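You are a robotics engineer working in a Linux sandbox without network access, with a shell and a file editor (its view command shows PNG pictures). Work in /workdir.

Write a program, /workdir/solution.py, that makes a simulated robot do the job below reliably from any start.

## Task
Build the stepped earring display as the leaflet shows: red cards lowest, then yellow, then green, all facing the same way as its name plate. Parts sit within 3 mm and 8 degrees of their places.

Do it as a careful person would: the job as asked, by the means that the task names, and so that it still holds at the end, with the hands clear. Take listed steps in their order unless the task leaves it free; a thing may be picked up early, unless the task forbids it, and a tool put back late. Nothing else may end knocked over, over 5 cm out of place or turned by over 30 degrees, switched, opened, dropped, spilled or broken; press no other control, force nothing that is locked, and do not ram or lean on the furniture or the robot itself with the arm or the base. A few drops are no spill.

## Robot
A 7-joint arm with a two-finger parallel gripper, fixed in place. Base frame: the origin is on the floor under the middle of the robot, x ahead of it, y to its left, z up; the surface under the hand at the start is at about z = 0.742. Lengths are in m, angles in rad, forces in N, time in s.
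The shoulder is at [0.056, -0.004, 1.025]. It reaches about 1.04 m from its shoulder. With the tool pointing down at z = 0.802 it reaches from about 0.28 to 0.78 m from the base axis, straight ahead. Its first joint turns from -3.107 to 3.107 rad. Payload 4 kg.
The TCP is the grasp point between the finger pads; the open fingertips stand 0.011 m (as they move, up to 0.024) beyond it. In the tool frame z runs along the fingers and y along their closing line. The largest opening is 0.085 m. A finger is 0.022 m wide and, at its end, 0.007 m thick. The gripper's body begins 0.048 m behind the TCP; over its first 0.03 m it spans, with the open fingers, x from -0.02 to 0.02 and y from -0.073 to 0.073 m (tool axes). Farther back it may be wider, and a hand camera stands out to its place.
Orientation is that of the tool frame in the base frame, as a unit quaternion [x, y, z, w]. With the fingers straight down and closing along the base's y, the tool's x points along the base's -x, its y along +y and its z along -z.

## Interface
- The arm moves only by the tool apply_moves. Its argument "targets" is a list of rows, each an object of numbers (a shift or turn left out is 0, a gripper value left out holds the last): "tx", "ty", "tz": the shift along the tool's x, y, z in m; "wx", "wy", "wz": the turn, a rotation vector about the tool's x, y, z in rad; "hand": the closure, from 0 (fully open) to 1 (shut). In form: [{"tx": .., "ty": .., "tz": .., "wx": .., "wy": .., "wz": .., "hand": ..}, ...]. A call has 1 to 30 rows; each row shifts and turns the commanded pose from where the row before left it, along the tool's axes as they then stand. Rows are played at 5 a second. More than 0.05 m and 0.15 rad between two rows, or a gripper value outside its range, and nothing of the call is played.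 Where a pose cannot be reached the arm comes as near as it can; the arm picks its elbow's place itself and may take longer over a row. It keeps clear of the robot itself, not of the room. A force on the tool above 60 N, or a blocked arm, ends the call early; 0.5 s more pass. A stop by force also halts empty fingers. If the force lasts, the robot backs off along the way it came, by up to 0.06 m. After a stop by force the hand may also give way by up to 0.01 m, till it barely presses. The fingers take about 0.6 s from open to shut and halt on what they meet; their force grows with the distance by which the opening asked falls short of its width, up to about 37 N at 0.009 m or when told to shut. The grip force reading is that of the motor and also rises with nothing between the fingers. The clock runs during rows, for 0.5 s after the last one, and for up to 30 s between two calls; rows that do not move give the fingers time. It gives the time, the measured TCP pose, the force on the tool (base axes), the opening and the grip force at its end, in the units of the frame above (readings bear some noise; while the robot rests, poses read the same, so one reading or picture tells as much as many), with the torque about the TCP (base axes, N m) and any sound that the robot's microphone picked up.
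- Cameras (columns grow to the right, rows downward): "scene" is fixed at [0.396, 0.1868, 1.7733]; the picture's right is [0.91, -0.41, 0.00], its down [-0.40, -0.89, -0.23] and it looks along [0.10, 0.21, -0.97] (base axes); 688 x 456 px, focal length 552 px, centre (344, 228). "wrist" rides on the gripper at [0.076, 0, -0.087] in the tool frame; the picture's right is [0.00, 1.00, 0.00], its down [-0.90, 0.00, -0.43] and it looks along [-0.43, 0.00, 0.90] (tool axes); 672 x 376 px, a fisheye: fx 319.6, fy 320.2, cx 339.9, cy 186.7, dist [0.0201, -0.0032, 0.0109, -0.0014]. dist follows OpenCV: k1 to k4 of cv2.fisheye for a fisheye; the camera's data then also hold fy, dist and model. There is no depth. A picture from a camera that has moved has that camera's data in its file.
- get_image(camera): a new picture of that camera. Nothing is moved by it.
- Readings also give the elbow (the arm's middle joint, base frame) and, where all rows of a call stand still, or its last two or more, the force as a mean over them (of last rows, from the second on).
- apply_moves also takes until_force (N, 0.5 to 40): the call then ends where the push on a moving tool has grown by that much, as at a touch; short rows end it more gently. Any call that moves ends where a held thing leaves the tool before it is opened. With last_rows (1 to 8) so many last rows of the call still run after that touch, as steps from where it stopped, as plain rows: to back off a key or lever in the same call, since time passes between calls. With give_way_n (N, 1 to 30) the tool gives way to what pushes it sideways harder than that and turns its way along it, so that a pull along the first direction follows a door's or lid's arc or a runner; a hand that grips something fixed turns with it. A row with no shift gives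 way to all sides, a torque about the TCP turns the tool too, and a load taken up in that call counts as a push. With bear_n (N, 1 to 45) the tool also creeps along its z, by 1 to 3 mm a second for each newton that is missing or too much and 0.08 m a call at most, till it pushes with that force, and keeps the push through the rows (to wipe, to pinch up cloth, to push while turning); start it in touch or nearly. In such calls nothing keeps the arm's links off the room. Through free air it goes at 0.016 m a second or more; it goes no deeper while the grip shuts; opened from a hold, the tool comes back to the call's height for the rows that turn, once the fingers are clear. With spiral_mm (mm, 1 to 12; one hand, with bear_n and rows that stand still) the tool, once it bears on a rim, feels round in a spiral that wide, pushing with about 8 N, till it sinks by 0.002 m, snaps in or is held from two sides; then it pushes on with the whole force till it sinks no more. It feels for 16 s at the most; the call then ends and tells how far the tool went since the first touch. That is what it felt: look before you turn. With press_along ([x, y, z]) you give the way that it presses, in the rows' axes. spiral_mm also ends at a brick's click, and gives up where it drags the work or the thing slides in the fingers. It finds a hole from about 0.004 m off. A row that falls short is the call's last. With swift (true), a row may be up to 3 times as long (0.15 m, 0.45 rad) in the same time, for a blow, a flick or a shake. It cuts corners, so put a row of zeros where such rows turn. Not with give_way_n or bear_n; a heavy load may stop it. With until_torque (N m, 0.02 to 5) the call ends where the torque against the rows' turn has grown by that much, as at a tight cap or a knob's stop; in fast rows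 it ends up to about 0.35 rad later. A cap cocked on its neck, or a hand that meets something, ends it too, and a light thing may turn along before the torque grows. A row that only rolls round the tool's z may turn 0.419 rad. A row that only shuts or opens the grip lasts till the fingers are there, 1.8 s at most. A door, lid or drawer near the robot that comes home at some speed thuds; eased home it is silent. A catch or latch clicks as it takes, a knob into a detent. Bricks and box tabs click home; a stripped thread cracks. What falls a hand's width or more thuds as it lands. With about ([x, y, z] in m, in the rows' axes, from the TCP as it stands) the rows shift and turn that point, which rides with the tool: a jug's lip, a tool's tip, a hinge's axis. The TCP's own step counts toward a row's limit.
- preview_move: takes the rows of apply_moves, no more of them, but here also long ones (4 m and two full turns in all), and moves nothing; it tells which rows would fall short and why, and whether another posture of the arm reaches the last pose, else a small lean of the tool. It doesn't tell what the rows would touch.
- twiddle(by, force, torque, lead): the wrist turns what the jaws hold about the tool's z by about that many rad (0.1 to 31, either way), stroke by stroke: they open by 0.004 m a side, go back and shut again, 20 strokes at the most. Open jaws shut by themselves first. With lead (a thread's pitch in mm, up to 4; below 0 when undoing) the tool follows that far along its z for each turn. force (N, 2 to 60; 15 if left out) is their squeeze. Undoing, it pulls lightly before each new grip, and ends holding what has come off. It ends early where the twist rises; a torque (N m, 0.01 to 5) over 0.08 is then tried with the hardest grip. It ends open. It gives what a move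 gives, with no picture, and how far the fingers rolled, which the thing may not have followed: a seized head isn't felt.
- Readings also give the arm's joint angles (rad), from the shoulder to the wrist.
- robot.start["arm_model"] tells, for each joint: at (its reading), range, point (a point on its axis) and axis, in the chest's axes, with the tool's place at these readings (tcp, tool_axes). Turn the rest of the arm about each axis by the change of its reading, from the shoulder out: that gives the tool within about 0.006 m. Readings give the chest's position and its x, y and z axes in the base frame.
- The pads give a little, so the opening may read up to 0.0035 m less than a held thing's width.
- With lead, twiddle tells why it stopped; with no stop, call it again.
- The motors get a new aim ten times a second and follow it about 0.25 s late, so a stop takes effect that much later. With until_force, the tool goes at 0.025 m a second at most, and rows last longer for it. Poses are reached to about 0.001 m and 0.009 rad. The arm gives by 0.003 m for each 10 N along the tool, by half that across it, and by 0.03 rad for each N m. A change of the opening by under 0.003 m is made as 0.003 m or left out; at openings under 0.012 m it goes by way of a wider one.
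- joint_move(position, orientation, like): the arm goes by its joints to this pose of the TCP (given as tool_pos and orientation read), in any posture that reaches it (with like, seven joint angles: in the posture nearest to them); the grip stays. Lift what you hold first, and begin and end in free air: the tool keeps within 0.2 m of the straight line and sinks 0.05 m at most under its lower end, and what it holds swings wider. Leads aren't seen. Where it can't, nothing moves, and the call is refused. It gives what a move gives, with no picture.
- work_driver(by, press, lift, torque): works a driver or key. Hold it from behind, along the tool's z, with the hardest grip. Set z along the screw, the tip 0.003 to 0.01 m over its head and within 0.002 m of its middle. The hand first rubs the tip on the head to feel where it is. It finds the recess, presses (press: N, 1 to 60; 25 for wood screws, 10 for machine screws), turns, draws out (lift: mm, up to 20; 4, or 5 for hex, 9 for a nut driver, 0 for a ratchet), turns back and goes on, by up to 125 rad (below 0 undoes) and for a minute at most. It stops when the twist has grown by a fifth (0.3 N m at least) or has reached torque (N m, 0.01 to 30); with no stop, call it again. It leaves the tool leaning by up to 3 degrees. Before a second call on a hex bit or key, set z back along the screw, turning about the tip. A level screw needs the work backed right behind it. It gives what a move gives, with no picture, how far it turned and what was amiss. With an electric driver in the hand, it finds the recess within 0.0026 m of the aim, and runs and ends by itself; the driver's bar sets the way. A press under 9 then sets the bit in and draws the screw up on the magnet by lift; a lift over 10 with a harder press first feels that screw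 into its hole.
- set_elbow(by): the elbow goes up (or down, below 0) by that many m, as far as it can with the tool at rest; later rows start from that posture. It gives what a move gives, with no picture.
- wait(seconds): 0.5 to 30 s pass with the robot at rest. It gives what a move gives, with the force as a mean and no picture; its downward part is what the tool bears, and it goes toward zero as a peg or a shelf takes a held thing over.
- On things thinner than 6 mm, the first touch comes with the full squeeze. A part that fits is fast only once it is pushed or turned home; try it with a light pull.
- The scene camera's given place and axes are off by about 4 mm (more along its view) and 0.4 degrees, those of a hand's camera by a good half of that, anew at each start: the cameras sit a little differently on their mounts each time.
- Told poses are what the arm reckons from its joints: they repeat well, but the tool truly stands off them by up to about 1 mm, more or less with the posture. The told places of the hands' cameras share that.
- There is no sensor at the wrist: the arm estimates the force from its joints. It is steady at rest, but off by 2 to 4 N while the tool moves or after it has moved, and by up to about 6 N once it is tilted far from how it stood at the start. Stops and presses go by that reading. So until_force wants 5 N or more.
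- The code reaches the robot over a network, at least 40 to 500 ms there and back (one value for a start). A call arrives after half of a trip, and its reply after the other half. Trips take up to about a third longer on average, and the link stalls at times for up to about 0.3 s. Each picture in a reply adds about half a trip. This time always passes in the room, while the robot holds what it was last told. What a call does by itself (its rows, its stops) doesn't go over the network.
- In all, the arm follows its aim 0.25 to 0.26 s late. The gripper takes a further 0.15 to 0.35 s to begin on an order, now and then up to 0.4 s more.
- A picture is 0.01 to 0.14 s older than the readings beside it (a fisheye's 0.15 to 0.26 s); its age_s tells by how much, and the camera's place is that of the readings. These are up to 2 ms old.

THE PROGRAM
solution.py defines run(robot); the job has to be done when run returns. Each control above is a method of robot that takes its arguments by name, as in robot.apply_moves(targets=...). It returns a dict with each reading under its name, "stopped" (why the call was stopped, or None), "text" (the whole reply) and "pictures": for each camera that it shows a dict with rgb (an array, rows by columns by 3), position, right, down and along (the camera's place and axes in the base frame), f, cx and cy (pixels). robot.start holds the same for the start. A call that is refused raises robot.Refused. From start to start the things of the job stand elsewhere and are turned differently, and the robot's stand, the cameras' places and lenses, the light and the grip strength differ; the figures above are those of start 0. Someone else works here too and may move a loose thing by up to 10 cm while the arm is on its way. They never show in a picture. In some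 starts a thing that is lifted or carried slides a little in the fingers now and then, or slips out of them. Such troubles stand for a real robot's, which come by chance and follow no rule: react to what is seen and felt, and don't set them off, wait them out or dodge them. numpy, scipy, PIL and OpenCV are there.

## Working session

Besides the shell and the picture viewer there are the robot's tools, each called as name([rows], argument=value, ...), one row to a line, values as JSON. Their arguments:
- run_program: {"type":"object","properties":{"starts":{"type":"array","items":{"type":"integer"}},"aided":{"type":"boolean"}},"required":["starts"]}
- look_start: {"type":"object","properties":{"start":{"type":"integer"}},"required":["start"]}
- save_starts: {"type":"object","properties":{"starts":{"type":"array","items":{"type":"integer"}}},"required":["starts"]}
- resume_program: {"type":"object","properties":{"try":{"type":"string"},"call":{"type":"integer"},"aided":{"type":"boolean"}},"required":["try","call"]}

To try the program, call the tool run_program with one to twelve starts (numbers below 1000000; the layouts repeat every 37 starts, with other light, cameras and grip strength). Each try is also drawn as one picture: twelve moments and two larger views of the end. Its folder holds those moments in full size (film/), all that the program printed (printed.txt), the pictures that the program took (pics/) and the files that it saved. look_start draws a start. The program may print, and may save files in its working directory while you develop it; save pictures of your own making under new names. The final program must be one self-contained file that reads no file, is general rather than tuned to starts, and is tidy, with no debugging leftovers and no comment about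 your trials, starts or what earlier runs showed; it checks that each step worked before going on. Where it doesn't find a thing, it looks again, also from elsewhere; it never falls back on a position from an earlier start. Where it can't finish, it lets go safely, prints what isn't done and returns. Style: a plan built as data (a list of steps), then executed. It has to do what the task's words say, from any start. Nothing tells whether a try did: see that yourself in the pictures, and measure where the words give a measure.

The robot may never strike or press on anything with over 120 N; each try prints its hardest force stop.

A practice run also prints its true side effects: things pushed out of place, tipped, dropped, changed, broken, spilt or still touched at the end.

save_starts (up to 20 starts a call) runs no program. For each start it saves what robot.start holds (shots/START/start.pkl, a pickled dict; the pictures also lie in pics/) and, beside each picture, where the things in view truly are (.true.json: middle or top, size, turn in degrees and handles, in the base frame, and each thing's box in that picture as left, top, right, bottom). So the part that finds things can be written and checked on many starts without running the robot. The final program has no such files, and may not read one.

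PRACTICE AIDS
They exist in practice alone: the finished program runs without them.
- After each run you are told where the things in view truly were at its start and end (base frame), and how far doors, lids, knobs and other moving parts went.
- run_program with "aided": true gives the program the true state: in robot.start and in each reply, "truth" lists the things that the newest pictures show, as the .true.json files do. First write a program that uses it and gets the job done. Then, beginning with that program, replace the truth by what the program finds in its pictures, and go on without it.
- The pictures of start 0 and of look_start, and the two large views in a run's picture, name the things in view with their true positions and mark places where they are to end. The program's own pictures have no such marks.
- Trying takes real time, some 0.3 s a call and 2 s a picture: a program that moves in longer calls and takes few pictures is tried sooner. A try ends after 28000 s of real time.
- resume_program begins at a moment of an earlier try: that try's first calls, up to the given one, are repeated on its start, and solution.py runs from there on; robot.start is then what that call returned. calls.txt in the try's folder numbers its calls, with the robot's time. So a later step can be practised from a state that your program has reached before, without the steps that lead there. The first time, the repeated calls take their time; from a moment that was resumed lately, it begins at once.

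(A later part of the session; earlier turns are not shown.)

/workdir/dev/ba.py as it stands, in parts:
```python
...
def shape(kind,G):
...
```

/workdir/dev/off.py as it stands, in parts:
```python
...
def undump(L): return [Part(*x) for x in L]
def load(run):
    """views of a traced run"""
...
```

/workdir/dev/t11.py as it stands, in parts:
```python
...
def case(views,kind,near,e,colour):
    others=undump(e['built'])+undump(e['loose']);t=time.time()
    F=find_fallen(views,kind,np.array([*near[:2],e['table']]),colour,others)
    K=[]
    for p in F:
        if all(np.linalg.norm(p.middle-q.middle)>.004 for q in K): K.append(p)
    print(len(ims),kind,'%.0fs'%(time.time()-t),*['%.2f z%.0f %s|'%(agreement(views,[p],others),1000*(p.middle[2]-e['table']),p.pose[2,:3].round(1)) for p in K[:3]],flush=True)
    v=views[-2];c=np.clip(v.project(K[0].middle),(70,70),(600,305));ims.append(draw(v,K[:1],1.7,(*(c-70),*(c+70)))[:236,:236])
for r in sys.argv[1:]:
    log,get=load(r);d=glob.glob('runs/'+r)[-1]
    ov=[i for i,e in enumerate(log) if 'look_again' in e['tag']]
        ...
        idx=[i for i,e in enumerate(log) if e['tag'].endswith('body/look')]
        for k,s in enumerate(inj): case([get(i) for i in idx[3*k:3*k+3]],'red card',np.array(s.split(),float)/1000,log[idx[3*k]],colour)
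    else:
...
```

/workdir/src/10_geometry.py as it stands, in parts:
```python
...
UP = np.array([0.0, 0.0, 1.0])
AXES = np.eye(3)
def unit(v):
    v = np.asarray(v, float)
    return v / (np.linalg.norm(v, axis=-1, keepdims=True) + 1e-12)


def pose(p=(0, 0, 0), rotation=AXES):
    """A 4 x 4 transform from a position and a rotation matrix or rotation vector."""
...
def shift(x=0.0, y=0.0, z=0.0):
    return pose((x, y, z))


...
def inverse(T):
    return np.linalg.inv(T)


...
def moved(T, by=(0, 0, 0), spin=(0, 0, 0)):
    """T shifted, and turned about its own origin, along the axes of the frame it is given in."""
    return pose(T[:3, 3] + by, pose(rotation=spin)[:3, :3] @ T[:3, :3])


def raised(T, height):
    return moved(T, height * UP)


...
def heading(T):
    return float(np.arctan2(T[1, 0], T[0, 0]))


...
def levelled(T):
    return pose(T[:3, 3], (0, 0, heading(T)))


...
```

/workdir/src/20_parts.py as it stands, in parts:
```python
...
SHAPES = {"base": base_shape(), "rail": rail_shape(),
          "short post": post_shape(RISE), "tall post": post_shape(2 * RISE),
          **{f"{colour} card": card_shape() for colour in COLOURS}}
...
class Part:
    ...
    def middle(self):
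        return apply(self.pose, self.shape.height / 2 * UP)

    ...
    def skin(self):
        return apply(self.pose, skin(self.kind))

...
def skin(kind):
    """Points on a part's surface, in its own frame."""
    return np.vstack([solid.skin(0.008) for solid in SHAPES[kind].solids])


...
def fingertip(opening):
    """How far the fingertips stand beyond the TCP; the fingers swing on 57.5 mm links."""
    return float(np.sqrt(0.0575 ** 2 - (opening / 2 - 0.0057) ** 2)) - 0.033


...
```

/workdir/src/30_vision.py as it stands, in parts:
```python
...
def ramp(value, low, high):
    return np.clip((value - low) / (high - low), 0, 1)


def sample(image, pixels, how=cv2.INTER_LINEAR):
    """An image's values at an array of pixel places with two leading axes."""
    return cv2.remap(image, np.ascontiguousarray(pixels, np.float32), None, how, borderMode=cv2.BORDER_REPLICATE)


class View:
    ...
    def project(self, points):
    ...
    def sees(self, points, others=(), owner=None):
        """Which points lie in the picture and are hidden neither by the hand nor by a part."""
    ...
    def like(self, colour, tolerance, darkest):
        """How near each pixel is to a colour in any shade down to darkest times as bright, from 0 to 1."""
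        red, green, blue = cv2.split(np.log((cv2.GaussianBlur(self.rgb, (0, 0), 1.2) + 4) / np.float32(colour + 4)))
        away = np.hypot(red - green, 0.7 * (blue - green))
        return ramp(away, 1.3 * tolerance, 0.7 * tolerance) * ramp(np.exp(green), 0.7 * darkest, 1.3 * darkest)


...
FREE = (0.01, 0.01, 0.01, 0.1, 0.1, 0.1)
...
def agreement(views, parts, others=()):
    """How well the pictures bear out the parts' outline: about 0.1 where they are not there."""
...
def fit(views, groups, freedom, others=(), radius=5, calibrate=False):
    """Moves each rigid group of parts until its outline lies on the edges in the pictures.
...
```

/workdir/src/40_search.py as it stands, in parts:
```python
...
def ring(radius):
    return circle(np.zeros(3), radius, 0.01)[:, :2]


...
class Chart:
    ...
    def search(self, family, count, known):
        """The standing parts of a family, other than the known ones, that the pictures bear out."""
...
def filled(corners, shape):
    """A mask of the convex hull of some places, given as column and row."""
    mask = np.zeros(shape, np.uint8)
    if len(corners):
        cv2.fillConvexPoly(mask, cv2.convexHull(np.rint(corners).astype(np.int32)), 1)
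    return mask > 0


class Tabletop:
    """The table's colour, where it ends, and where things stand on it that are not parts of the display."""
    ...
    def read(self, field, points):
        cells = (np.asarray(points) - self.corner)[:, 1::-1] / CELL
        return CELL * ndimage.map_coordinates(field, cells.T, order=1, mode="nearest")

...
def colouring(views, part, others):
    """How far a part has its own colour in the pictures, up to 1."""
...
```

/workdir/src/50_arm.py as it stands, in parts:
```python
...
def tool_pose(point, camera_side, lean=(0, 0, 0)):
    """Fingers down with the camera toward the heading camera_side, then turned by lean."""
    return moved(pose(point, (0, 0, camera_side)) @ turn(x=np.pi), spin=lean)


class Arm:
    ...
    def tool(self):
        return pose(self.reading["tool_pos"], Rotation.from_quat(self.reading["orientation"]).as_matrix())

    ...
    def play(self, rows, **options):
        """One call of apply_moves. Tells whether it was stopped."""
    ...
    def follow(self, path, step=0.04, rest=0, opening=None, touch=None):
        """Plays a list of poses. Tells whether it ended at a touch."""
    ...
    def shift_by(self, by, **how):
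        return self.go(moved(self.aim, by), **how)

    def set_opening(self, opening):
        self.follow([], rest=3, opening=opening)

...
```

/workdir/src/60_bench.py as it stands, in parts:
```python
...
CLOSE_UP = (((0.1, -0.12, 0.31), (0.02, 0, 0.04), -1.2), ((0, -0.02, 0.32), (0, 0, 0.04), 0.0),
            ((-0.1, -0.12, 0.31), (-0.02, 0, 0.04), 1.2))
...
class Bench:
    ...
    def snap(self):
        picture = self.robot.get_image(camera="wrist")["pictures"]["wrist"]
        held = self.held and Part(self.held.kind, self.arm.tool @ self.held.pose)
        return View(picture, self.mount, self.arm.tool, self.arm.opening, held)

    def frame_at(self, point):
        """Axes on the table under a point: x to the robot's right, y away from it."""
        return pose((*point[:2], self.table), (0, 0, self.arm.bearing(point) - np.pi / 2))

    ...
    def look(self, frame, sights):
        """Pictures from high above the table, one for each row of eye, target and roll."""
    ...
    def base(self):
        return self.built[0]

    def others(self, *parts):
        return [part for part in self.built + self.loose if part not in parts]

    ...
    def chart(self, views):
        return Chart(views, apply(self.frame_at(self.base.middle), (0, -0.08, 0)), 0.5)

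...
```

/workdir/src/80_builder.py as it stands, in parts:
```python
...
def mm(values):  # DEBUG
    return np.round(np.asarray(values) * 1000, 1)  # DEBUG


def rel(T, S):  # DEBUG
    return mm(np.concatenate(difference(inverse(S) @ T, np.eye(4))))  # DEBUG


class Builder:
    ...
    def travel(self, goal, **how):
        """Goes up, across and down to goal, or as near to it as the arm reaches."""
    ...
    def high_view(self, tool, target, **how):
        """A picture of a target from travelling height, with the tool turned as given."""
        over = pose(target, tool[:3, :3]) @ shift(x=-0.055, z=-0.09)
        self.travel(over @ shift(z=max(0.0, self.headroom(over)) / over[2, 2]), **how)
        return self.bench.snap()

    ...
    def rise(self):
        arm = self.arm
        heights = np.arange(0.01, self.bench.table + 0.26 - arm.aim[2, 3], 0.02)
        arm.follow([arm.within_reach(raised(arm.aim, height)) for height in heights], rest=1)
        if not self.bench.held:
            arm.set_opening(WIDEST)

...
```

View /workdir/pics/m1.png

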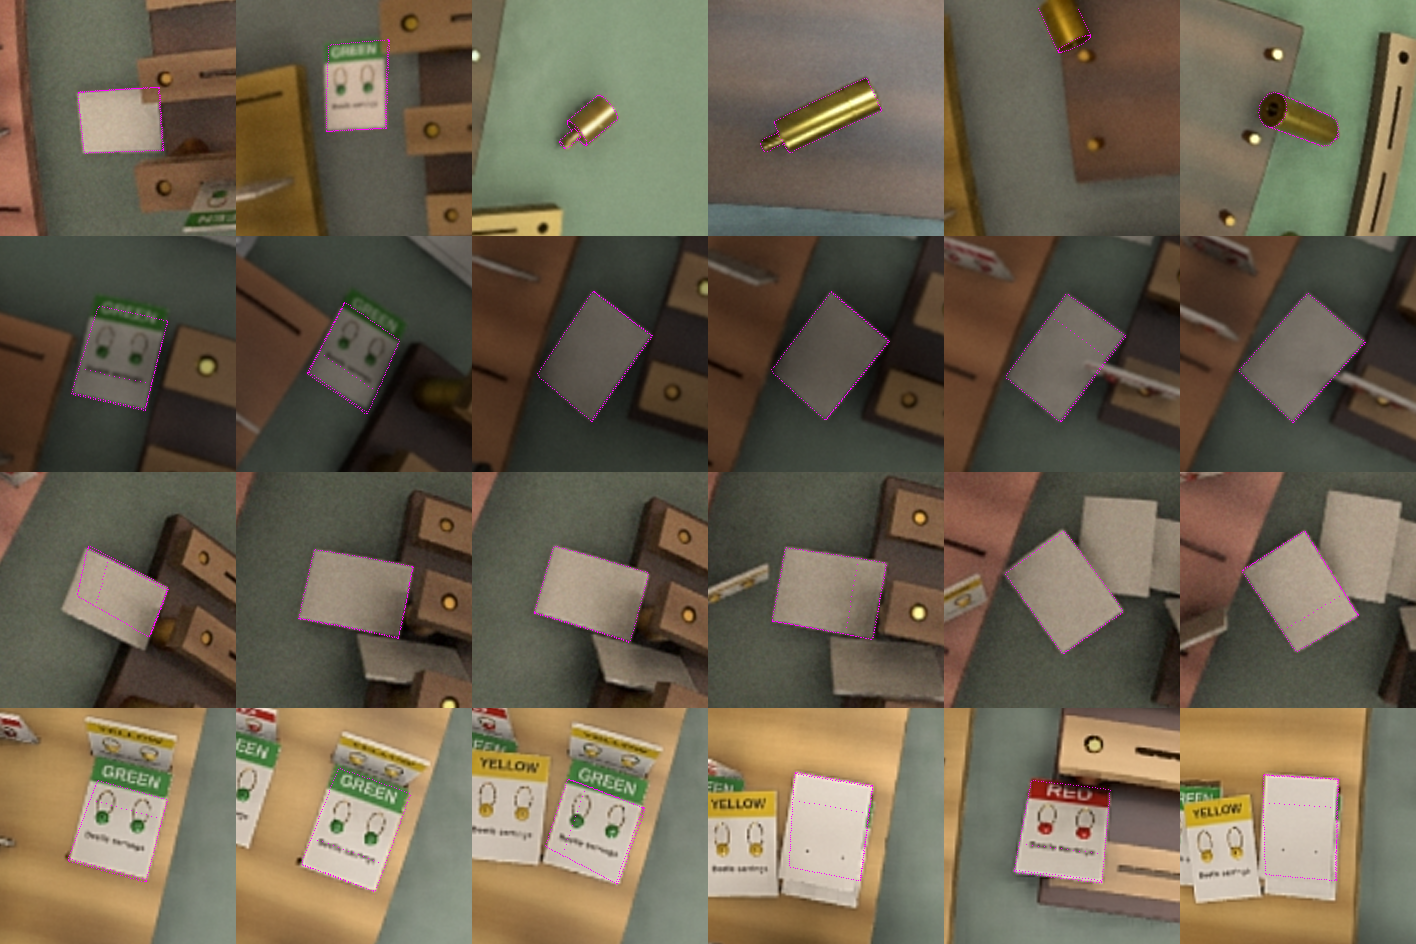

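```bash
cd /workdir && cat > src/45_fallen.py <<'E'
# ---------------------------------------------------------------- finding a part that has fallen

VOXEL = 0.004
CARD_STOCK = np.array([1.2, 1.0, 0.96])     # a card's colour as a multiple of the table's


def paints_of(view, kind, table_colour, others):
    """How much each pixel looks like the body and like the top of a part, leaving out known parts."""
    family = SHAPES[kind].family
    if family == "post":
        paints = np.dstack([view.paint["yellow"]] * 2)
    else:
        stock = view.like(table_colour * CARD_STOCK, 0.15, 0.6)
        stock *= 0.4 + 0.6 * ramp(view.rgb[..., 1] / table_colour[1], 0.6, 1.5)
        paints = np.dstack([stock, np.maximum(stock, view.paint[kind.split()[0]])])
        paints *= 1 - view.like(table_colour, 0.08, 0.3)[..., None]
    paints = cv2.morphologyEx(paints.astype(np.float32), cv2.MORPH_CLOSE, np.ones((5, 5), np.uint8))
    for part in others:
        if part.shape.family == family:
            paints[filled(view.project(part.skin), paints.shape[:2])] = 0.1
    return cv2.GaussianBlur(paints, (0, 0), 1.2)


def cloud(views, paints, cells, others):
    """For each cell in space, the mean paints of the pictures that it shows in."""
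    votes = np.array([sample(paint, view.project(cells.reshape(len(cells), -1, 3))).reshape(-1, 2)
                      for view, paint in zip(views, paints)])
    likely = np.flatnonzero(votes[..., 1].sum(0) > 1.0)
    seen = np.array([view.sees(cells.reshape(-1, 3)[likely], others) for view in views])[..., None]
    field = np.zeros(votes.shape[1:])
    field[likely] = (votes[:, likely] * seen).sum(0) / (seen.sum(0) + 1.5)
    return field.T.reshape(2, *cells.shape[:3])


def feelers(kind):
    """Rows of points round a part's middle, the paint that is asked for there, and its weight."""
    half = SHAPES[kind].height / 2
    if SHAPES[kind].family == "post":
        body = [(*place, z) for place in ring(0.006)[::3] for z in np.linspace(0.003 - half, half - 0.003, 5)]
        top = [(0, 0, half + z) for z in (0.004, 0.008, 0.011)]
        beside = [(*place, z) for place in ring(0.019)[::2] for z in (0.004 - half, 0, half - 0.004, half + 0.006)]
    else:
        xs = np.linspace(-0.018, 0.018, 4)
        body = list(itertools.product(xs, [0], np.linspace(-0.026, 0.01, 4)))
        top = list(itertools.product(xs, [0], (0.018, 0.026)))
        beside = [*itertools.product((-0.028, 0.028), [0], np.linspace(-0.026, 0.026, 4)),
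                  *itertools.product(xs, [0], (-0.036, 0.036)),
                  *itertools.product((-0.018, 0.018), (-0.012, 0.012), (-0.026, 0.01))]
    return [(np.array(body), 0, 0.75), (np.array(top), 1, 0.25), (np.array(beside), 0, -0.7)]


def rough_poses(fields, corner, kind):
    """Poses in which a part fills one of the dense places of a cloud, by a random search."""
    random, rows = np.random.default_rng(0), feelers(kind)
    dense = ndimage.gaussian_filter(fields[0] ** 2, 2)
    peaks = np.argwhere((dense == ndimage.maximum_filter(dense, 13)) & (dense > 0.005))
    for peak in sorted(peaks, key=lambda cell: -dense[tuple(cell)])[:5]:
        turns = Rotation.from_quat(random.normal(size=(300, 4))).as_matrix()
        middles, best = np.tile(peak * VOXEL, (len(turns), 1)), np.full(len(turns), -np.inf)
        for scale in np.geomspace(1, 0.06, 150):
            new_turns = Rotation.from_rotvec(random.normal(0, 0.35 * scale, middles.shape)).as_matrix() @ turns
            new_middles = middles + random.normal(0, 0.009 * scale, middles.shape)
            score = 0
            for points, paint, weight in rows:
                cells = (new_turns @ points.T + new_middles[..., None]).transpose(1, 0, 2) / VOXEL
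                score += weight * ndimage.map_coordinates(fields[paint], cells, order=1).mean(1)
            better = score > best
            turns[better], middles[better], best[better] = new_turns[better], new_middles[better], score[better]
        kept = []
        for i in np.argsort(-best):
            if len(kept) < 6 and all(turns[i, :, 2] @ T[:3, 2] < 0.9 for T in kept):
                kept.append(pose(corner + middles[i], turns[i]) @ shift(z=-SHAPES[kind].height / 2))
        yield from kept


def turned_over(part):
    """A part as it lies, and turned by half a turn about its x, its y and its z."""
    half = shift(z=part.shape.height / 2)
    return [Part(part.kind, part.pose @ half @ pose(rotation=spin) @ inverse(half))
            for spin in (np.zeros(3), *np.pi * AXES)]


def by_band(views, card, others):
    """The card turned so that its band is where the pictures show one, else with its back to them."""
    def likelihood(card):
        facing = np.mean([unit(card.middle - view.eye) @ card.pose[:3, 1] for view in views])
        return colouring(views, card, others) - 0.15 * facing

    return max(turned_over(card), key=likelihood)


def find_fallen(views, kind, near, table_colour, others):
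    """A post or a card that lies in any pose near a point on the table, or None."""
    def merit(part):
        return agreement(views, [part], others) - 30 * max(0.0, near[2] - 0.002 - part.skin[:, 2].min())

    corner = near - [0.16, 0.16, VOXEL]
    cells = corner + VOXEL * np.stack(np.indices((80, 80, 42)), -1)
    fields = cloud(views, [paints_of(view, kind, table_colour, others) for view in views], cells, others)
    found = [Part(kind, guess) for guess in rough_poses(fields, corner, kind)]
    for count in (len(found), 8, 4):
        found = [by_band(views, part, others) if part.shape.family == "card" else part for part in found[:count]]
        for part in found:
            fit(views, [[part]], FREE, others, radius=4)
        found.sort(key=merit, reverse=True)
    print("  fallen", *["%.2f z%.0f %s|" % (merit(p), 1000 * (p.middle[2] - near[2]), p.pose[2, :3].round(1)) for p in found[:3]])  # DEBUG
    return found[0] if found and merit(found[0]) > 0.45 else None


E
python - <<'E'
s=open('/workdir/dev/t11.py').read()
i=s.index('    K=[]');j=s.index('    v=views[-2]')
s=s[:i]+"    if not F: return\n    K=[F];FOUND.append(F)\n"+s[j:]
s=s.replace("undump(e['loose']);t=","undump(e['loose'])+FOUND;print(len(ims),end='');t=").replace("    log,get=load(r);","    FOUND=[];log,get=load(r);").replace("'red card',","COLOURS[2-k//2]+' card',")
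open('/workdir/dev/t11.py','w').write(s)
E
time python -W ignore dev/t11.py '018*t85' '018*t50' '016*t9' '017*t41' '020*t50' '020*t62' '021*' '022*' '023*'
```

```text
0  fallen 0.89 z2 [0. 1. 0.]| 0.89 z2 [-0.  1. -0.]| 0.56 z3 [ 0.   1.  -0.2]|
1  fallen 0.79 z2 [-0. -1. -0.]| 0.59 z1 [-0.1  1.  -0.1]| 0.54 z5 [-0.   1.  -0.2]|
2  fallen 0.60 z11 [-0.5  0.8 -0. ]| 0.57 z11 [ 1.  -0.3  0. ]| 0.43 z35 [-0.7 -0.4 -0.6]|
3  fallen 0.66 z27 [-0.9  0.5 -0. ]| 0.33 z35 [-0.2  0.9 -0.3]| 0.31 z27 [-0.9 -0.5  0.1]|
4  fallen 0.58 z27 [-0.2  1.   0. ]| 0.50 z27 [ 0.8 -0.6 -0. ]| 0.42 z26 [-0.1 -1.  -0.2]|
5  fallen 0.69 z23 [-0.7 -0.6 -0.5]| 0.24 z17 [ 0.1 -0.9  0.4]| 0.16 z27 [-1.  -0.2  0.1]|
6  fallen 0.82 z1 [-0. -1. -0.]| 0.61 z158 [0.4 0.9 0.1]| 0.56 z145 [0.4 0.9 0.3]|
7  fallen 0.81 z18 [ 0. -1. -0.]| 0.39 z119 [ 0.1  0.1 -1. ]| 0.38 z120 [-0.1  0.1  1. ]|
8  fallen 0.86 z10 [ 0.3  1.  -0.1]| 0.86 z10 [-0.3  1.   0.1]| 0.86 z10 [ 0.3  1.  -0.1]|
9  fallen 0.81 z13 [-0.3 -0.9  0.2]| 0.50 z13 [-0.3 -0.9 -0.2]| 0.39 z8 [ 0.1  0.9 -0.5]|
10  fallen 0.66 z63 [-0.  0.  1.]| 0.65 z63 [0.  0.1 1. ]| 0.53 z85 [ 0.4  0.8 -0.3]|
11  fallen 0.49 z33 [-0.  0.  1.]| 0.47 z36 [1. 0. 0.]| 0.47 z28 [ 0.  0. -1.]|
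12  fallen 0.40 z38 [-0.7  0.  -0.7]| 0.40 z33 [ 0.4  0.  -0.9]| 0.19 z39 [ 0.3  0.3 -0.9]|
12  fallen 0.85 z11 [-0.   1.   0.3]| 0.85 z11 [-0.   1.  -0.3]| 0.32 z18 [-0.7  0.7 -0. ]|
13  fallen 0.77 z46 [-0. -0.  1.]| 0.49 z35 [-0.   0.1  1. ]| 0.48 z38 [1.  0.1 0. ]|
14  fallen 0.54 z25 [-0.   0.1  1. ]| 0.32 z148 [ 1.   0.2 -0. ]| 0.28 z107 [ 0.9  0.4 -0. ]|
15  fallen 0.88 z5 [ 0.2  1.  -0. ]| 0.88 z5 [-0.2  1.   0. ]| 0.22 z-2 [-0.   1.   0.2]|
16  fallen 0.38 z37 [-0.2  0.3 -0.9]| 0.38 z37 [-0.2  0.3 -0.9]| 0.26 z35 [0.5 0.3 0.8]|
16  fallen 0.84 z18 [ 0.  1. -0.]| 0.84 z18 [-0. -1. -0.]| 0.23 z21 [ 0.1 -0.5  0.8]|
17  fallen 0.84 z18 [ 0. -1.  0.]| 0.42 z26 [ 0.1 -0.8  0.6]| 0.21 z32 [ 0.2 -0.4 -0.9]|
18  fallen 0.17 z132 [ 0.9  0.3 -0.4]| 0.10 z130 [ 0.2  0.5 -0.9]| 0.10 z123 [-0.4  0.  -0.9]|
18  fallen 0.38 z146 [-0.  -0.7 -0.7]| 0.37 z55 [ 0.1 -0.3  1. ]| 0.36 z45 [-1.  -0.3  0.1]|
18  fallen 0.77 z32 [ 0.  -0.9 -0.5]| 0.64 z36 [-0.   0.8 -0.6]| 0.56 z96 [-0.4  0.8  0.4]|
19  fallen 0.39 z106 [-0.3 -0.6  0.7]| 0.37 z64 [0.5 0.9 0.1]| 0.35 z65 [0.5 0.9 0.1]|
real	2m0.121s
user	2m14.197s
sys	0m0.458s
```

View /workdir/pics/m1.png

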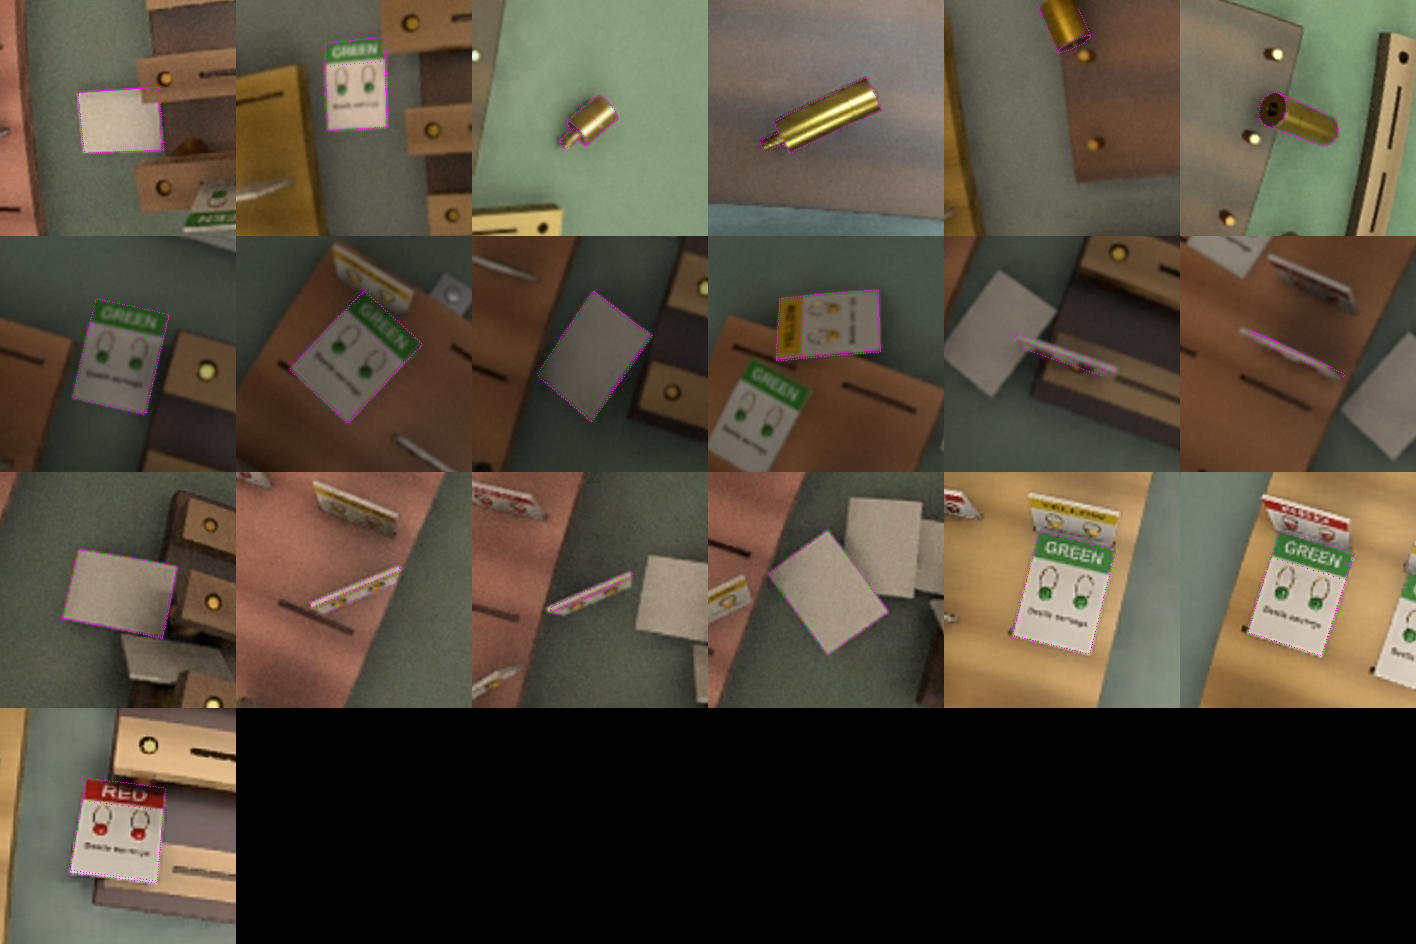

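```bash
cd /workdir && cat > dev/b3.py <<'E'
def body(B):
    b,arm=B.bench,B.arm
    at=arm.tool[:3,3]
    B.rise()
    views=b.look(b.frame_at(at),CLOSE_UP)
    b.top=Tabletop(b.chart(views),b.others())
    card=find_fallen(views,'green card',b.frame_at(at)[:3,3],b.top.colour,b.others())
    way=-b.base.pose[:3,1]
    def rows(n,by,spin):
        out=[];at=arm.tool
        for _ in range(n):
            v=np.concatenate([by@at[:3,:3],spin@at[:3,:3]])/n;out.append(dict(zip(("tx", "ty", "tz", "wx", "wy", "wz"), map(float, v))));at=moved(at,by/n,spin/n)
        return out
    for k,(by,spin,force,op) in enumerate(((0.2*way,0,6,0.016),(0.2*b.base.pose[:3,0],-1.5,6,0.016),(0.1*b.base.pose[:3,0],1.5,4,0.0))):
        T=tool_pose(card.middle+UP*(fingertip(op)+0.0012),heading(b.base.pose)+(np.pi,np.pi,np.pi/2)[k])
        B.travel(raised(T,0.012),opening=op)
        arm.follow([raised(T,-0.008)],step=0.0015,touch=5.0)
        print('touch',mm(arm.tool[:3,3]-T[:3,3]),arm.reading['ft_force'])
        T0=arm.tool
        arm.play(rows(25,by,spin*UP),bear_n=force);arm.aim=arm.tool
        print('end',mm(arm.tool[:3,3]-T0[:3,3]-by),arm.reading['ft_force'],arm.reading['stopped'],arm.reading['t'])
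        card.pose=pose((0,0,T0[2,3]-arm.tool[2,3]))@levelled(arm.tool)@inverse(levelled(T0))@card.pose
        arm.shift_by(0.06*UP,step=0.01,rest=2);arm.set_opening(.085)
        views=[b.snap(),B.high_view(arm.aim,card.middle)]
        p=card.pose;fit(views,[[card]],FREE,b.others(),radius=14)
        print(rel(card.pose,p),agreement(views,[card],b.others()))
E
python dev/mk.py dev/b3.py '018*t50:63'
```

```text
(no output)
```

resume_program(try="018_start50", call=178)

```text
start 50: the program ran to its end; ended at 435 s after 33 calls; force stops 0; side effects: none; picture: runs/024_start50/film.png
truly, at the start (base frame, m): display base middle [0.394, 0.483, 0.758], turned -32.0 degrees; short post middle [0.526, 0.322, 0.765], turned 149.0 degrees; short post middle [0.581, 0.288, 0.765], turned 117.0 degrees; tall post middle [0.529, 0.128, 0.78], turned -2.0 degrees; tall post middle [0.604, 0.482, 0.78], turned -79.0 degrees; card rail middle [0.199, 0.313, 0.751], turned -27.0 degrees; card rail middle [0.234, 0.365, 0.751], turned -28.0 degrees; card rail middle [0.311, 0.376, 0.751], turned -30.0 degrees; red earring card middle [0.076, 0.574, 0.778], turned -30.0 degrees; red earring card middle [0.082, 0.432, 0.778], turned -30.0 degrees; red earring card middle [0.172, 0.588, 0.778], turned -30.0 degrees; yellow earring card middle [0.016, 0.471, 0.778], turned -30.0 degrees; yellow earring card middle [0.142, 0.536, 0.778], turned -30.0 degrees; yellow earring card middle [0.137, 0.678, 0.778], turned -30.0 degrees; green earring card middle [0.046, 0.522, 0.778], turned -30.0 degrees; green earring card middle [0.107, 0.626, 0.778], turned -30.0 degrees
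truly, at the end (base frame, m): display base middle [0.394, 0.483, 0.758], turned -32.0 degrees; short post middle [0.483, 0.428, 0.781], turned 40.0 degrees; tall post middle [0.334, 0.585, 0.796], turned -34.0 degrees; tall post middle [0.512, 0.475, 0.796], turned -25.0 degrees; card rail middle [0.423, 0.531, 0.827], turned 148.0 degrees; card rail middle [0.394, 0.484, 0.797], turned -32.0 degrees; card rail middle [0.365, 0.437, 0.767], turned 148.0 degrees; red earring card middle [0.076, 0.574, 0.778], turned -30.0 degrees; red earring card middle [0.082, 0.432, 0.778], turned -30.0 degrees; red earring card middle [0.172, 0.588, 0.778], turned -30.0 degrees; yellow earring card middle [0.016, 0.471, 0.778], turned -30.0 degrees; yellow earring card middle [0.142, 0.536, 0.778], turned -30.0 degrees; yellow earring card middle [0.137, 0.678, 0.778], turned -30.0 degrees; green earring card middle [0.046, 0.522, 0.778], turned -30.0 degrees; green earring card middle [0.107, 0.626, 0.778], turned -30.0 degrees; green earring card middle [0.399, 0.262, 0.744], turned -54.0 degrees
cpu 4 pics 9
```

```bash
cd /workdir && cut -c1-200 runs/024*/out.txt | head -30
```

```text
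  fallen 0.91 z2 [ 0.  1. -0.]| 0.91 z2 [ 0.  1. -0.]| 0.91 z2 [ 0.  1. -0.]|
touch [ 0.4 -0.3 -0.1] [1.1, -0.2, 2.0]
end [ 0.5  0.8 -0.4] [1.8, 1.2, 5.1] None 388.6
[ -2.4   0.2 -11.6   1.6   7.  -10.5] 0.9110811553031858
touch [-0.2 -0.6  0.1] [2.7, -0.5, 0.0]
end [ 0.1  0.5 -0.7] [-1.9, 1.3, 7.1] None 408.3
[-3.6 -0.3  9.  -2.6 62.4  5.9] 0.926024710346304
touch [ 0.1 -0.7 -0.3] [1.5, 0.8, 1.9]
end [ 0.2 -0.3 -0.1] [-0.1, 1.3, 4.9] None 428.1
[  -1.8   -1.1    4.4 -156.6  -96.4  -89.5] 0.3833754129296131
```

```bash
cd /workdir && for s in 55 62 67 84 96; do echo == $s; awk '/^CHECK.*card/{n++; split($0,a,"[][]"); split(a[2],v," "); if(v[4]>40||v[4]<-40) print (n-1)%9, $0} /RESCUE lean|caged/{print}' runs/018_start$s/out.txt | tail -n 6 | cut -c1-100; done; python - <<'E'
import glob,re,numpy as np
P=[];C=[]
for f in glob.glob('/workdir/runs/018*/out.txt'):
    t=open(f).read();t=t[t.index('green card'):]
    P+=[np.array(x.split(),float) for x in re.findall(r'PLACED \d+ \[(.*)\] 0.[4-9]',t)]
    C+=[np.array(x.split(),float) for x in re.findall(r'CHECK \w+ card \[(.*)\]',t)[:9]]
for A in(np.array(P),np.array(C)):
    print(np.histogram(abs(A[:,3]),[0,10,20,30,40,60,80,100,120,150])[0],np.histogram(np.linalg.norm(A[:,:3],axis=1),[0,1,2,2.5,3,3.5,5])[0])
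E
```

```text
== 55
8 CHECK red card [  0.    1.3   0.2 -55.1  -0.2  -0.7] 0.74
RESCUE leaning 1
  caged 4.7 [-0.4, 2.5, 2.6]
8 CHECK red card [  -0.1    2.3    0.  -105.4   -0.     0.2] 0.79
RESCUE leaning 1
  caged 4.7 [1.5, 2.3, 2.9]
== 62
RESCUE leaning 2
  caged 4.8 [-0.9, -0.1, 0.0]
  caged 4.4 [-0.7, -1.2, -0.2]
1 CHECK green card [ -0.1  -2.6  -0.  116.5  -0.5  -2.5] 0.67
RESCUE leaning 1
  caged 4.4 [0.0, -1.6, -1.3]
== 67
RESCUE leaning 2
  caged 4.4 [0.6, 0.4, 1.0]
  caged 4.8 [1.6, 2.4, 0.7]
4 CHECK yellow card [-0.3 -0.9  0.3 46.9 -0.4 -3.1] 0.82
RESCUE leaning 1
  caged 4.8 [0.5, -0.1, 0.9]
== 84
0 CHECK green card [ -0.4  -2.4  -0.1 114.9   0.2  -1. ] 0.74
RESCUE leaning 1
  caged 6.3 [-1.2, -0.1, 0.2]
0 CHECK green card [ -0.3  -2.5  -0.2 113.8   0.5  -2.4] 0.73
RESCUE leaning 1
  caged 4.6 [0.0, -0.4, -0.4]
== 96
8 CHECK red card [ 0.9 -1.   0.3 43.6 -0.  -5. ] 0.66
RESCUE leaning 1
  caged 4.5 [1.5, 1.5, -1.2]
8 CHECK red card [   0.8    2.8    0.  -115.5   -0.4   -5. ] 0.67
RESCUE leaning 1
  caged 4.8 [0.7, -1.5, -0.9]
[55  3  4  5  6  7  0 26  0] [43 37  9 11  6  0]
[61  5  1  0  7  0  5 28  1] [51 26  9 15  7  0]
```

```bash
cd /workdir && ls && wc -l src/*.py dev/*.py && cat src/00_head.py src/10_geometry.py src/20_parts.py
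```

```text
build.sh
dev
pics
runs
shots
solution.py
src
src_v17
start0
    25 src/00_head.py
   175 src/10_geometry.py
   132 src/20_parts.py
   227 src/30_vision.py
   190 src/40_search.py
   109 src/45_fallen.py
   143 src/50_arm.py
   159 src/60_bench.py
    79 src/70_grasp.py
   359 src/80_builder.py
    35 src/90_plan.py
    10 dev/at.py
     6 dev/b1.py
    24 dev/b2.py
    26 dev/b3.py
   102 dev/ba.py
    10 dev/collect.py
     7 dev/crop.py
     9 dev/crop2.py
    10 dev/crop3.py
     4 dev/ed.py
    11 dev/inject.py
    40 dev/lib0.py
    27 dev/mk.py
    14 dev/mont.py
    48 dev/off.py
    31 dev/t1.py
    12 dev/t10.py
    24 dev/t11.py
     6 dev/t2.py
    19 dev/t3.py
    16 dev/t4.py
    26 dev/t5.py
     9 dev/t6.py
    24 dev/t7.py
    15 dev/t8.py
    19 dev/t9.py
    36 dev/trace.py
    16 dev/v0.py
  2234 total
"""Builds the stepped earring display.

The job is the list PLAN at the end of this file. Every part is found in pictures, measured by
fitting its outline to them, carried to its seat, lowered until it touches and then checked.
Lengths are in metres, angles in radians, and poses are 4 x 4 transforms.
"""

import itertools
from collections import namedtuple
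from functools import cached_property, lru_cache

import cv2
import numpy as np
from scipy import ndimage
from scipy.spatial.transform import Rotation


class Trouble(Exception):
    """A step did not work out; it may be tried again."""


class Dropped(Trouble):
    """The part has left the fingers."""


# ---------------------------------------------------------------- geometry

UP = np.array([0.0, 0.0, 1.0])
AXES = np.eye(3)


def unit(v):
    v = np.asarray(v, float)
    return v / (np.linalg.norm(v, axis=-1, keepdims=True) + 1e-12)


def pose(p=(0, 0, 0), rotation=AXES):
    """A 4 x 4 transform from a position and a rotation matrix or rotation vector."""
    rotation = np.asarray(rotation, float)
    T = np.eye(4)
    T[:3, :3] = rotation if rotation.ndim == 2 else cv2.Rodrigues(rotation)[0]
    T[:3, 3] = p
    return T


def shift(x=0.0, y=0.0, z=0.0):
    return pose((x, y, z))


def turn(x=0.0, y=0.0, z=0.0):
    return pose(rotation=(x, y, z))


def inverse(T):
    return np.linalg.inv(T)


def apply(T, points):
    return np.asarray(points, float) @ T[:3, :3].T + T[:3, 3]


def moved(T, by=(0, 0, 0), spin=(0, 0, 0)):
    """T shifted, and turned about its own origin, along the axes of the frame it is given in."""
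    return pose(T[:3, 3] + by, pose(rotation=spin)[:3, :3] @ T[:3, :3])


def raised(T, height):
    return moved(T, height * UP)


def leant(T, angle, pivot):
    """T leaning about a line along its x at the height pivot."""
    return T @ shift(z=pivot) @ turn(x=angle) @ shift(z=-pivot)


def difference(T, S):
    """The shift and the rotation vector with which moved() takes S to T."""
    return T[:3, 3] - S[:3, 3], Rotation.from_matrix(T[:3, :3] @ S[:3, :3].T).as_rotvec()


def distance(T, S):
    return float(np.linalg.norm(T[:3, 3] - S[:3, 3]))


def heading(T):
    return float(np.arctan2(T[1, 0], T[0, 0]))


def tilt(T):
    return float(np.arccos(np.clip(T[2, 2], -1, 1)))


def levelled(T):
    return pose(T[:3, 3], (0, 0, heading(T)))


def wrap(angle):
    return (angle + np.pi) % (2 * np.pi) - np.pi


def edge_rows(points, along, inward, dark):
    """Edge samples as rows: point, tangent, inward direction, 1 where the inside is darker."""
    rows = np.empty((len(points), 10))
    rows[:, 0:3], rows[:, 3:6], rows[:, 6:9], rows[:, 9] = points, along, inward, dark
    return rows


def line(a, b, inward, spacing, dark=0):
    count = max(2.0, np.linalg.norm(b - a) / spacing)
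    s = np.linspace(0.6 / count, 1 - 0.6 / count, max(4, int(count)))[:, None]
    return edge_rows(a + s * (b - a), unit(b - a), inward, dark)


def circle(centre, radius, spacing, dark=0):
    count = max(12, int(round(2 * np.pi * radius / spacing)))
    angle = np.arange(count) * 2 * np.pi / count
    out = np.column_stack([np.cos(angle), np.sin(angle), np.zeros(count)])
    return edge_rows(centre + radius * out, np.cross(UP, out), -out, dark)


class Box:
    def __init__(self, low, high, spacing=0.004):
        self.low, self.high, self.spacing = np.array(low, float), np.array(high, float), spacing

    def edges(self, eye):
        rows = []
        ends = (self.low, self.high)
        faces = (eye < self.low, eye > self.high)
        for i, j, k in ((0, 1, 2), (1, 2, 0), (2, 0, 1)):
            for s, t in itertools.product((0, 1), repeat=2):
                if faces[s][j] or faces[t][k]:
                    a = self.low.copy()
                    a[j], a[k] = ends[s][j], ends[t][k]
                    b = a.copy()
                    b[i] = self.high[i]
                    rows.append(line(a, b, (1 - 2 * s) * AXES[j] + (1 - 2 * t) * AXES[k], self.spacing))
        return rows

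    def hides(self, eye, points, grow):
        ray = points - eye + 1e-12
        a, b = (self.low - grow - eye) / ray, (self.high + grow - eye) / ray
        enter, leave = np.minimum(a, b).max(1), np.maximum(a, b).min(1)
        return (enter < leave) & (enter < 1) & (leave > 0)

    def gap(self, points):
        """Distance of points from the solid, below zero inside it."""
        d = np.maximum(self.low - points, points - self.high)
        return np.linalg.norm(np.maximum(d, 0), axis=1) + np.minimum(d.max(1), 0)

    def skin(self, spacing):
        ticks = [np.linspace(a, b, max(2, int(np.ceil((b - a) / spacing)) + 1))
                 for a, b in zip(self.low, self.high)]
        points = np.stack(np.meshgrid(*ticks), -1).reshape(-1, 3)
        return points[self.gap(points) > -1e-9]


class Cylinder:
    """Stands along z on the point foot; its upper rim may be chamfered."""

    def __init__(self, foot, radius, height, chamfer=0.0, spacing=0.0015):
        self.foot, self.radius, self.height = np.array(foot, float), radius, height
        self.chamfer, self.spacing = chamfer, spacing

    def edges(self, eye):
        to_eye = eye - self.foot
        far = max(np.hypot(*to_eye[:2]), 1.001 * self.radius)
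        shoulder = (self.height - self.chamfer) * UP
        rows = []
        for centre, radius, open_end in (
                (self.foot, self.radius, to_eye[2] < 0),
                (self.foot + self.height * UP, self.radius - self.chamfer, to_eye[2] > self.height)):
            rim = circle(centre, radius, self.spacing)
            rows.append(rim if open_end else rim[-rim[:, 6:9] @ to_eye > radius])
        for side in (-1, 1):
            angle = np.arctan2(to_eye[1], to_eye[0]) + side * np.arccos(self.radius / far)
            out = np.array([np.cos(angle), np.sin(angle), 0])
            start = self.foot + self.radius * out
            rows.append(line(start, start + shoulder, -out, self.spacing))
        return rows

    def hides(self, eye, points, grow):
        ray, start = points - eye + 1e-12, eye - self.foot
        a, b = (ray[:, :2] ** 2).sum(1), ray[:, :2] @ start[:2]
        root = np.sqrt(np.maximum(b * b - a * (start[:2] @ start[:2] - (self.radius + grow) ** 2), 0))
        low, high = (-grow - start[2]) / ray[:, 2], (self.height + grow - start[2]) / ray[:, 2]
        enter = np.maximum((-b - root) / a, np.minimum(low, high))
        leave = np.minimum((-b + root) / a, np.maximum(low, high))
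        return (enter < leave) & (enter < 1) & (leave > 0)

    def gap(self, points):
        q = points - self.foot
        d = np.column_stack([np.hypot(q[:, 0], q[:, 1]) - self.radius,
                             np.maximum(-q[:, 2], q[:, 2] - self.height)])
        return np.linalg.norm(np.maximum(d, 0), axis=1) + np.minimum(d.max(1), 0)

    def skin(self, spacing):
        heights = np.linspace(0, self.height, int(np.ceil(self.height / spacing)) + 1)
        return np.vstack([circle(self.foot + z * UP, self.radius, spacing)[:, :3] for z in heights])


# ---------------------------------------------------------------- the parts
# A part's origin is the middle of its underside. Its front, if it has one, looks along -y.

BOARD = 0.016             # thickness of the base and of a rail
PIN = 0.014               # height of the pins on the base and on the posts
PIN_X = 0.105
ROW_PITCH = 0.055
RISE = 0.030              # from one row to the next
SLOT_PITCH = 0.062
SLOT_DEPTH = 0.011
SLOT_FLOOR = BOARD - SLOT_DEPTH
POST_RADIUS = 0.0108
CARD_HEIGHT = 0.060
BAND = 0.016              # the coloured strip at the top of a card's front
COLOURS = ("red", "yellow", "green")

# marks: (edge samples, normal of the face that bears them); width: what the jaws span;
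# depth: how far the part sinks from its first touch until it is home
Shape = namedtuple("Shape", "family solids marks height width depth")


def pin(x, y, z):
    return Cylinder((x, y, z), 0.0038, PIN, chamfer=0.0008)


def base_shape():
    pins = [pin(side * PIN_X, row * ROW_PITCH, BOARD) for side in (-1, 1) for row in (-1, 0, 1)]
    return Shape("base", [Box((-0.125, -0.08, 0), (0.125, 0.08, BOARD))] + pins, [], BOARD, 0.16, 0)


def post_shape(height):
    solids = [Cylinder((0, 0, 0), POST_RADIUS, height), pin(0, 0, height)]
    return Shape("post", solids, [], height, 0.022, PIN)


def rail_shape():
    rows = [circle(np.array([side * PIN_X, 0, BOARD]), 0.00445, 0.0015, dark=1) for side in (-1, 1)]
    for slot, side in itertools.product((-1, 0, 1), (-1, 1)):
        flank = np.array([slot * SLOT_PITCH, side * 0.00175, BOARD])
        end = np.array([slot * SLOT_PITCH + side * 0.0228, 0, BOARD])
        rows.append(line(flank - 0.021 * AXES[0], flank + 0.021 * AXES[0], -side * AXES[1], 0.003, dark=1))
        rows.append(line(end - 0.0007 * AXES[1], end + 0.0007 * AXES[1], -side * AXES[0], 0.0004, dark=1))
    body = Box((-0.12, -0.013, 0), (0.12, 0.013, BOARD))
    return Shape("rail", [body], [(np.vstack(rows), UP)], BOARD, 0.026, PIN)


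def card_shape():
    body = Box((-0.022, -0.0012, 0), (0.022, 0.0012, CARD_HEIGHT), spacing=0.0015)
    middle = np.array([0, -0.0012, CARD_HEIGHT - BAND])
    border = line(middle - 0.02 * AXES[0], middle + 0.02 * AXES[0], UP, 0.003, dark=1)
    return Shape("card", [body], [(border, -AXES[1])], CARD_HEIGHT, 0.0024, SLOT_DEPTH)


SHAPES = {"base": base_shape(), "rail": rail_shape(),
          "short post": post_shape(RISE), "tall post": post_shape(2 * RISE),
          **{f"{colour} card": card_shape() for colour in COLOURS}}
KIT = {"rail": 3, "short post": 2, "tall post": 2, **{f"{colour} card": 3 for colour in COLOURS}}
SLOT_WALLS = Box((-0.03, -0.013, -0.005), (0.03, 0.013, SLOT_DEPTH))


class Part:
    def __init__(self, kind, at, slotted=False):
        self.kind, self.shape, self.pose = kind, SHAPES[kind], at
        self.slotted = slotted      # a card whose foot is hidden in a slot

    @property
    def middle(self):
        return apply(self.pose, self.shape.height / 2 * UP)

    @property
    def skin(self):
        return apply(self.pose, skin(self.kind))

    @property
    def solids(self):
        return self.shape.solids + [SLOT_WALLS] * self.slotted

    def edges(self, eye):
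        """The edge samples that face the eye, in the robot's frame."""
        eye = apply(inverse(self.pose), eye)
        rows = [r for solid in self.shape.solids for r in solid.edges(eye)]
        rows += [r[unit(eye - r[:, :3]) @ normal > 0.12] for r, normal in self.shape.marks]
        rows = np.vstack(rows)
        rows[:, :9] = (rows[:, :9].reshape(-1, 3) @ self.pose[:3, :3].T).reshape(-1, 9)
        rows[:, :3] += self.pose[:3, 3]
        return rows

    def hides(self, eye, points, grow):
        back = inverse(self.pose)
        eye, points = apply(back, eye), apply(back, points)
        return np.any([solid.hides(eye, points, grow) for solid in self.solids], axis=0)

    def gap(self, points):
        points = apply(inverse(self.pose), points)
        return min(float(solid.gap(points).min()) for solid in self.solids)


@lru_cache(maxsize=None)
def skin(kind):
    """Points on a part's surface, in its own frame."""
    return np.vstack([solid.skin(0.008) for solid in SHAPES[kind].solids])


# ---------------------------------------------------------------- the hand

WIDEST = 0.085


def fingertip(opening):
    """How far the fingertips stand beyond the TCP; the fingers swing on 57.5 mm links."""
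    return float(np.sqrt(0.0575 ** 2 - (opening / 2 - 0.0057) ** 2)) - 0.033


def finger_boxes(opening):
    inner, tip = opening / 2, fingertip(opening)
    layers = ((0.011, inner + 0.0075, tip - 0.039, tip),
              (0.008, inner + 0.015, tip - 0.040, tip - 0.007),
              (0.014, inner + 0.022, tip - 0.046, tip - 0.038),
              (0.018, inner + 0.034, tip - 0.058, tip - 0.044),
              (0.020, min(inner + 0.048, 0.075), tip - 0.074, tip - 0.056),
              (0.020, min(inner + 0.062, 0.075), -0.1, tip - 0.072))
    return [Box(*np.sort([(-x, side * inner, back), (x, side * outer, front)], axis=0))
            for side in (-1, 1) for x, outer, back, front in layers]


@lru_cache(maxsize=None)
def hand_skin(opening):
    """Points on the fingers, the palm and the hand's camera, in the tool's frame."""
    bulk = (Cylinder((0, 0, -0.2), 0.045, 0.135), Box((0.05, -0.022, -0.13), (0.1, 0.022, -0.075)))
    return np.vstack([box.skin(0.008) for box in finger_boxes(opening)] + [solid.skin(0.02) for solid in bulk])
```

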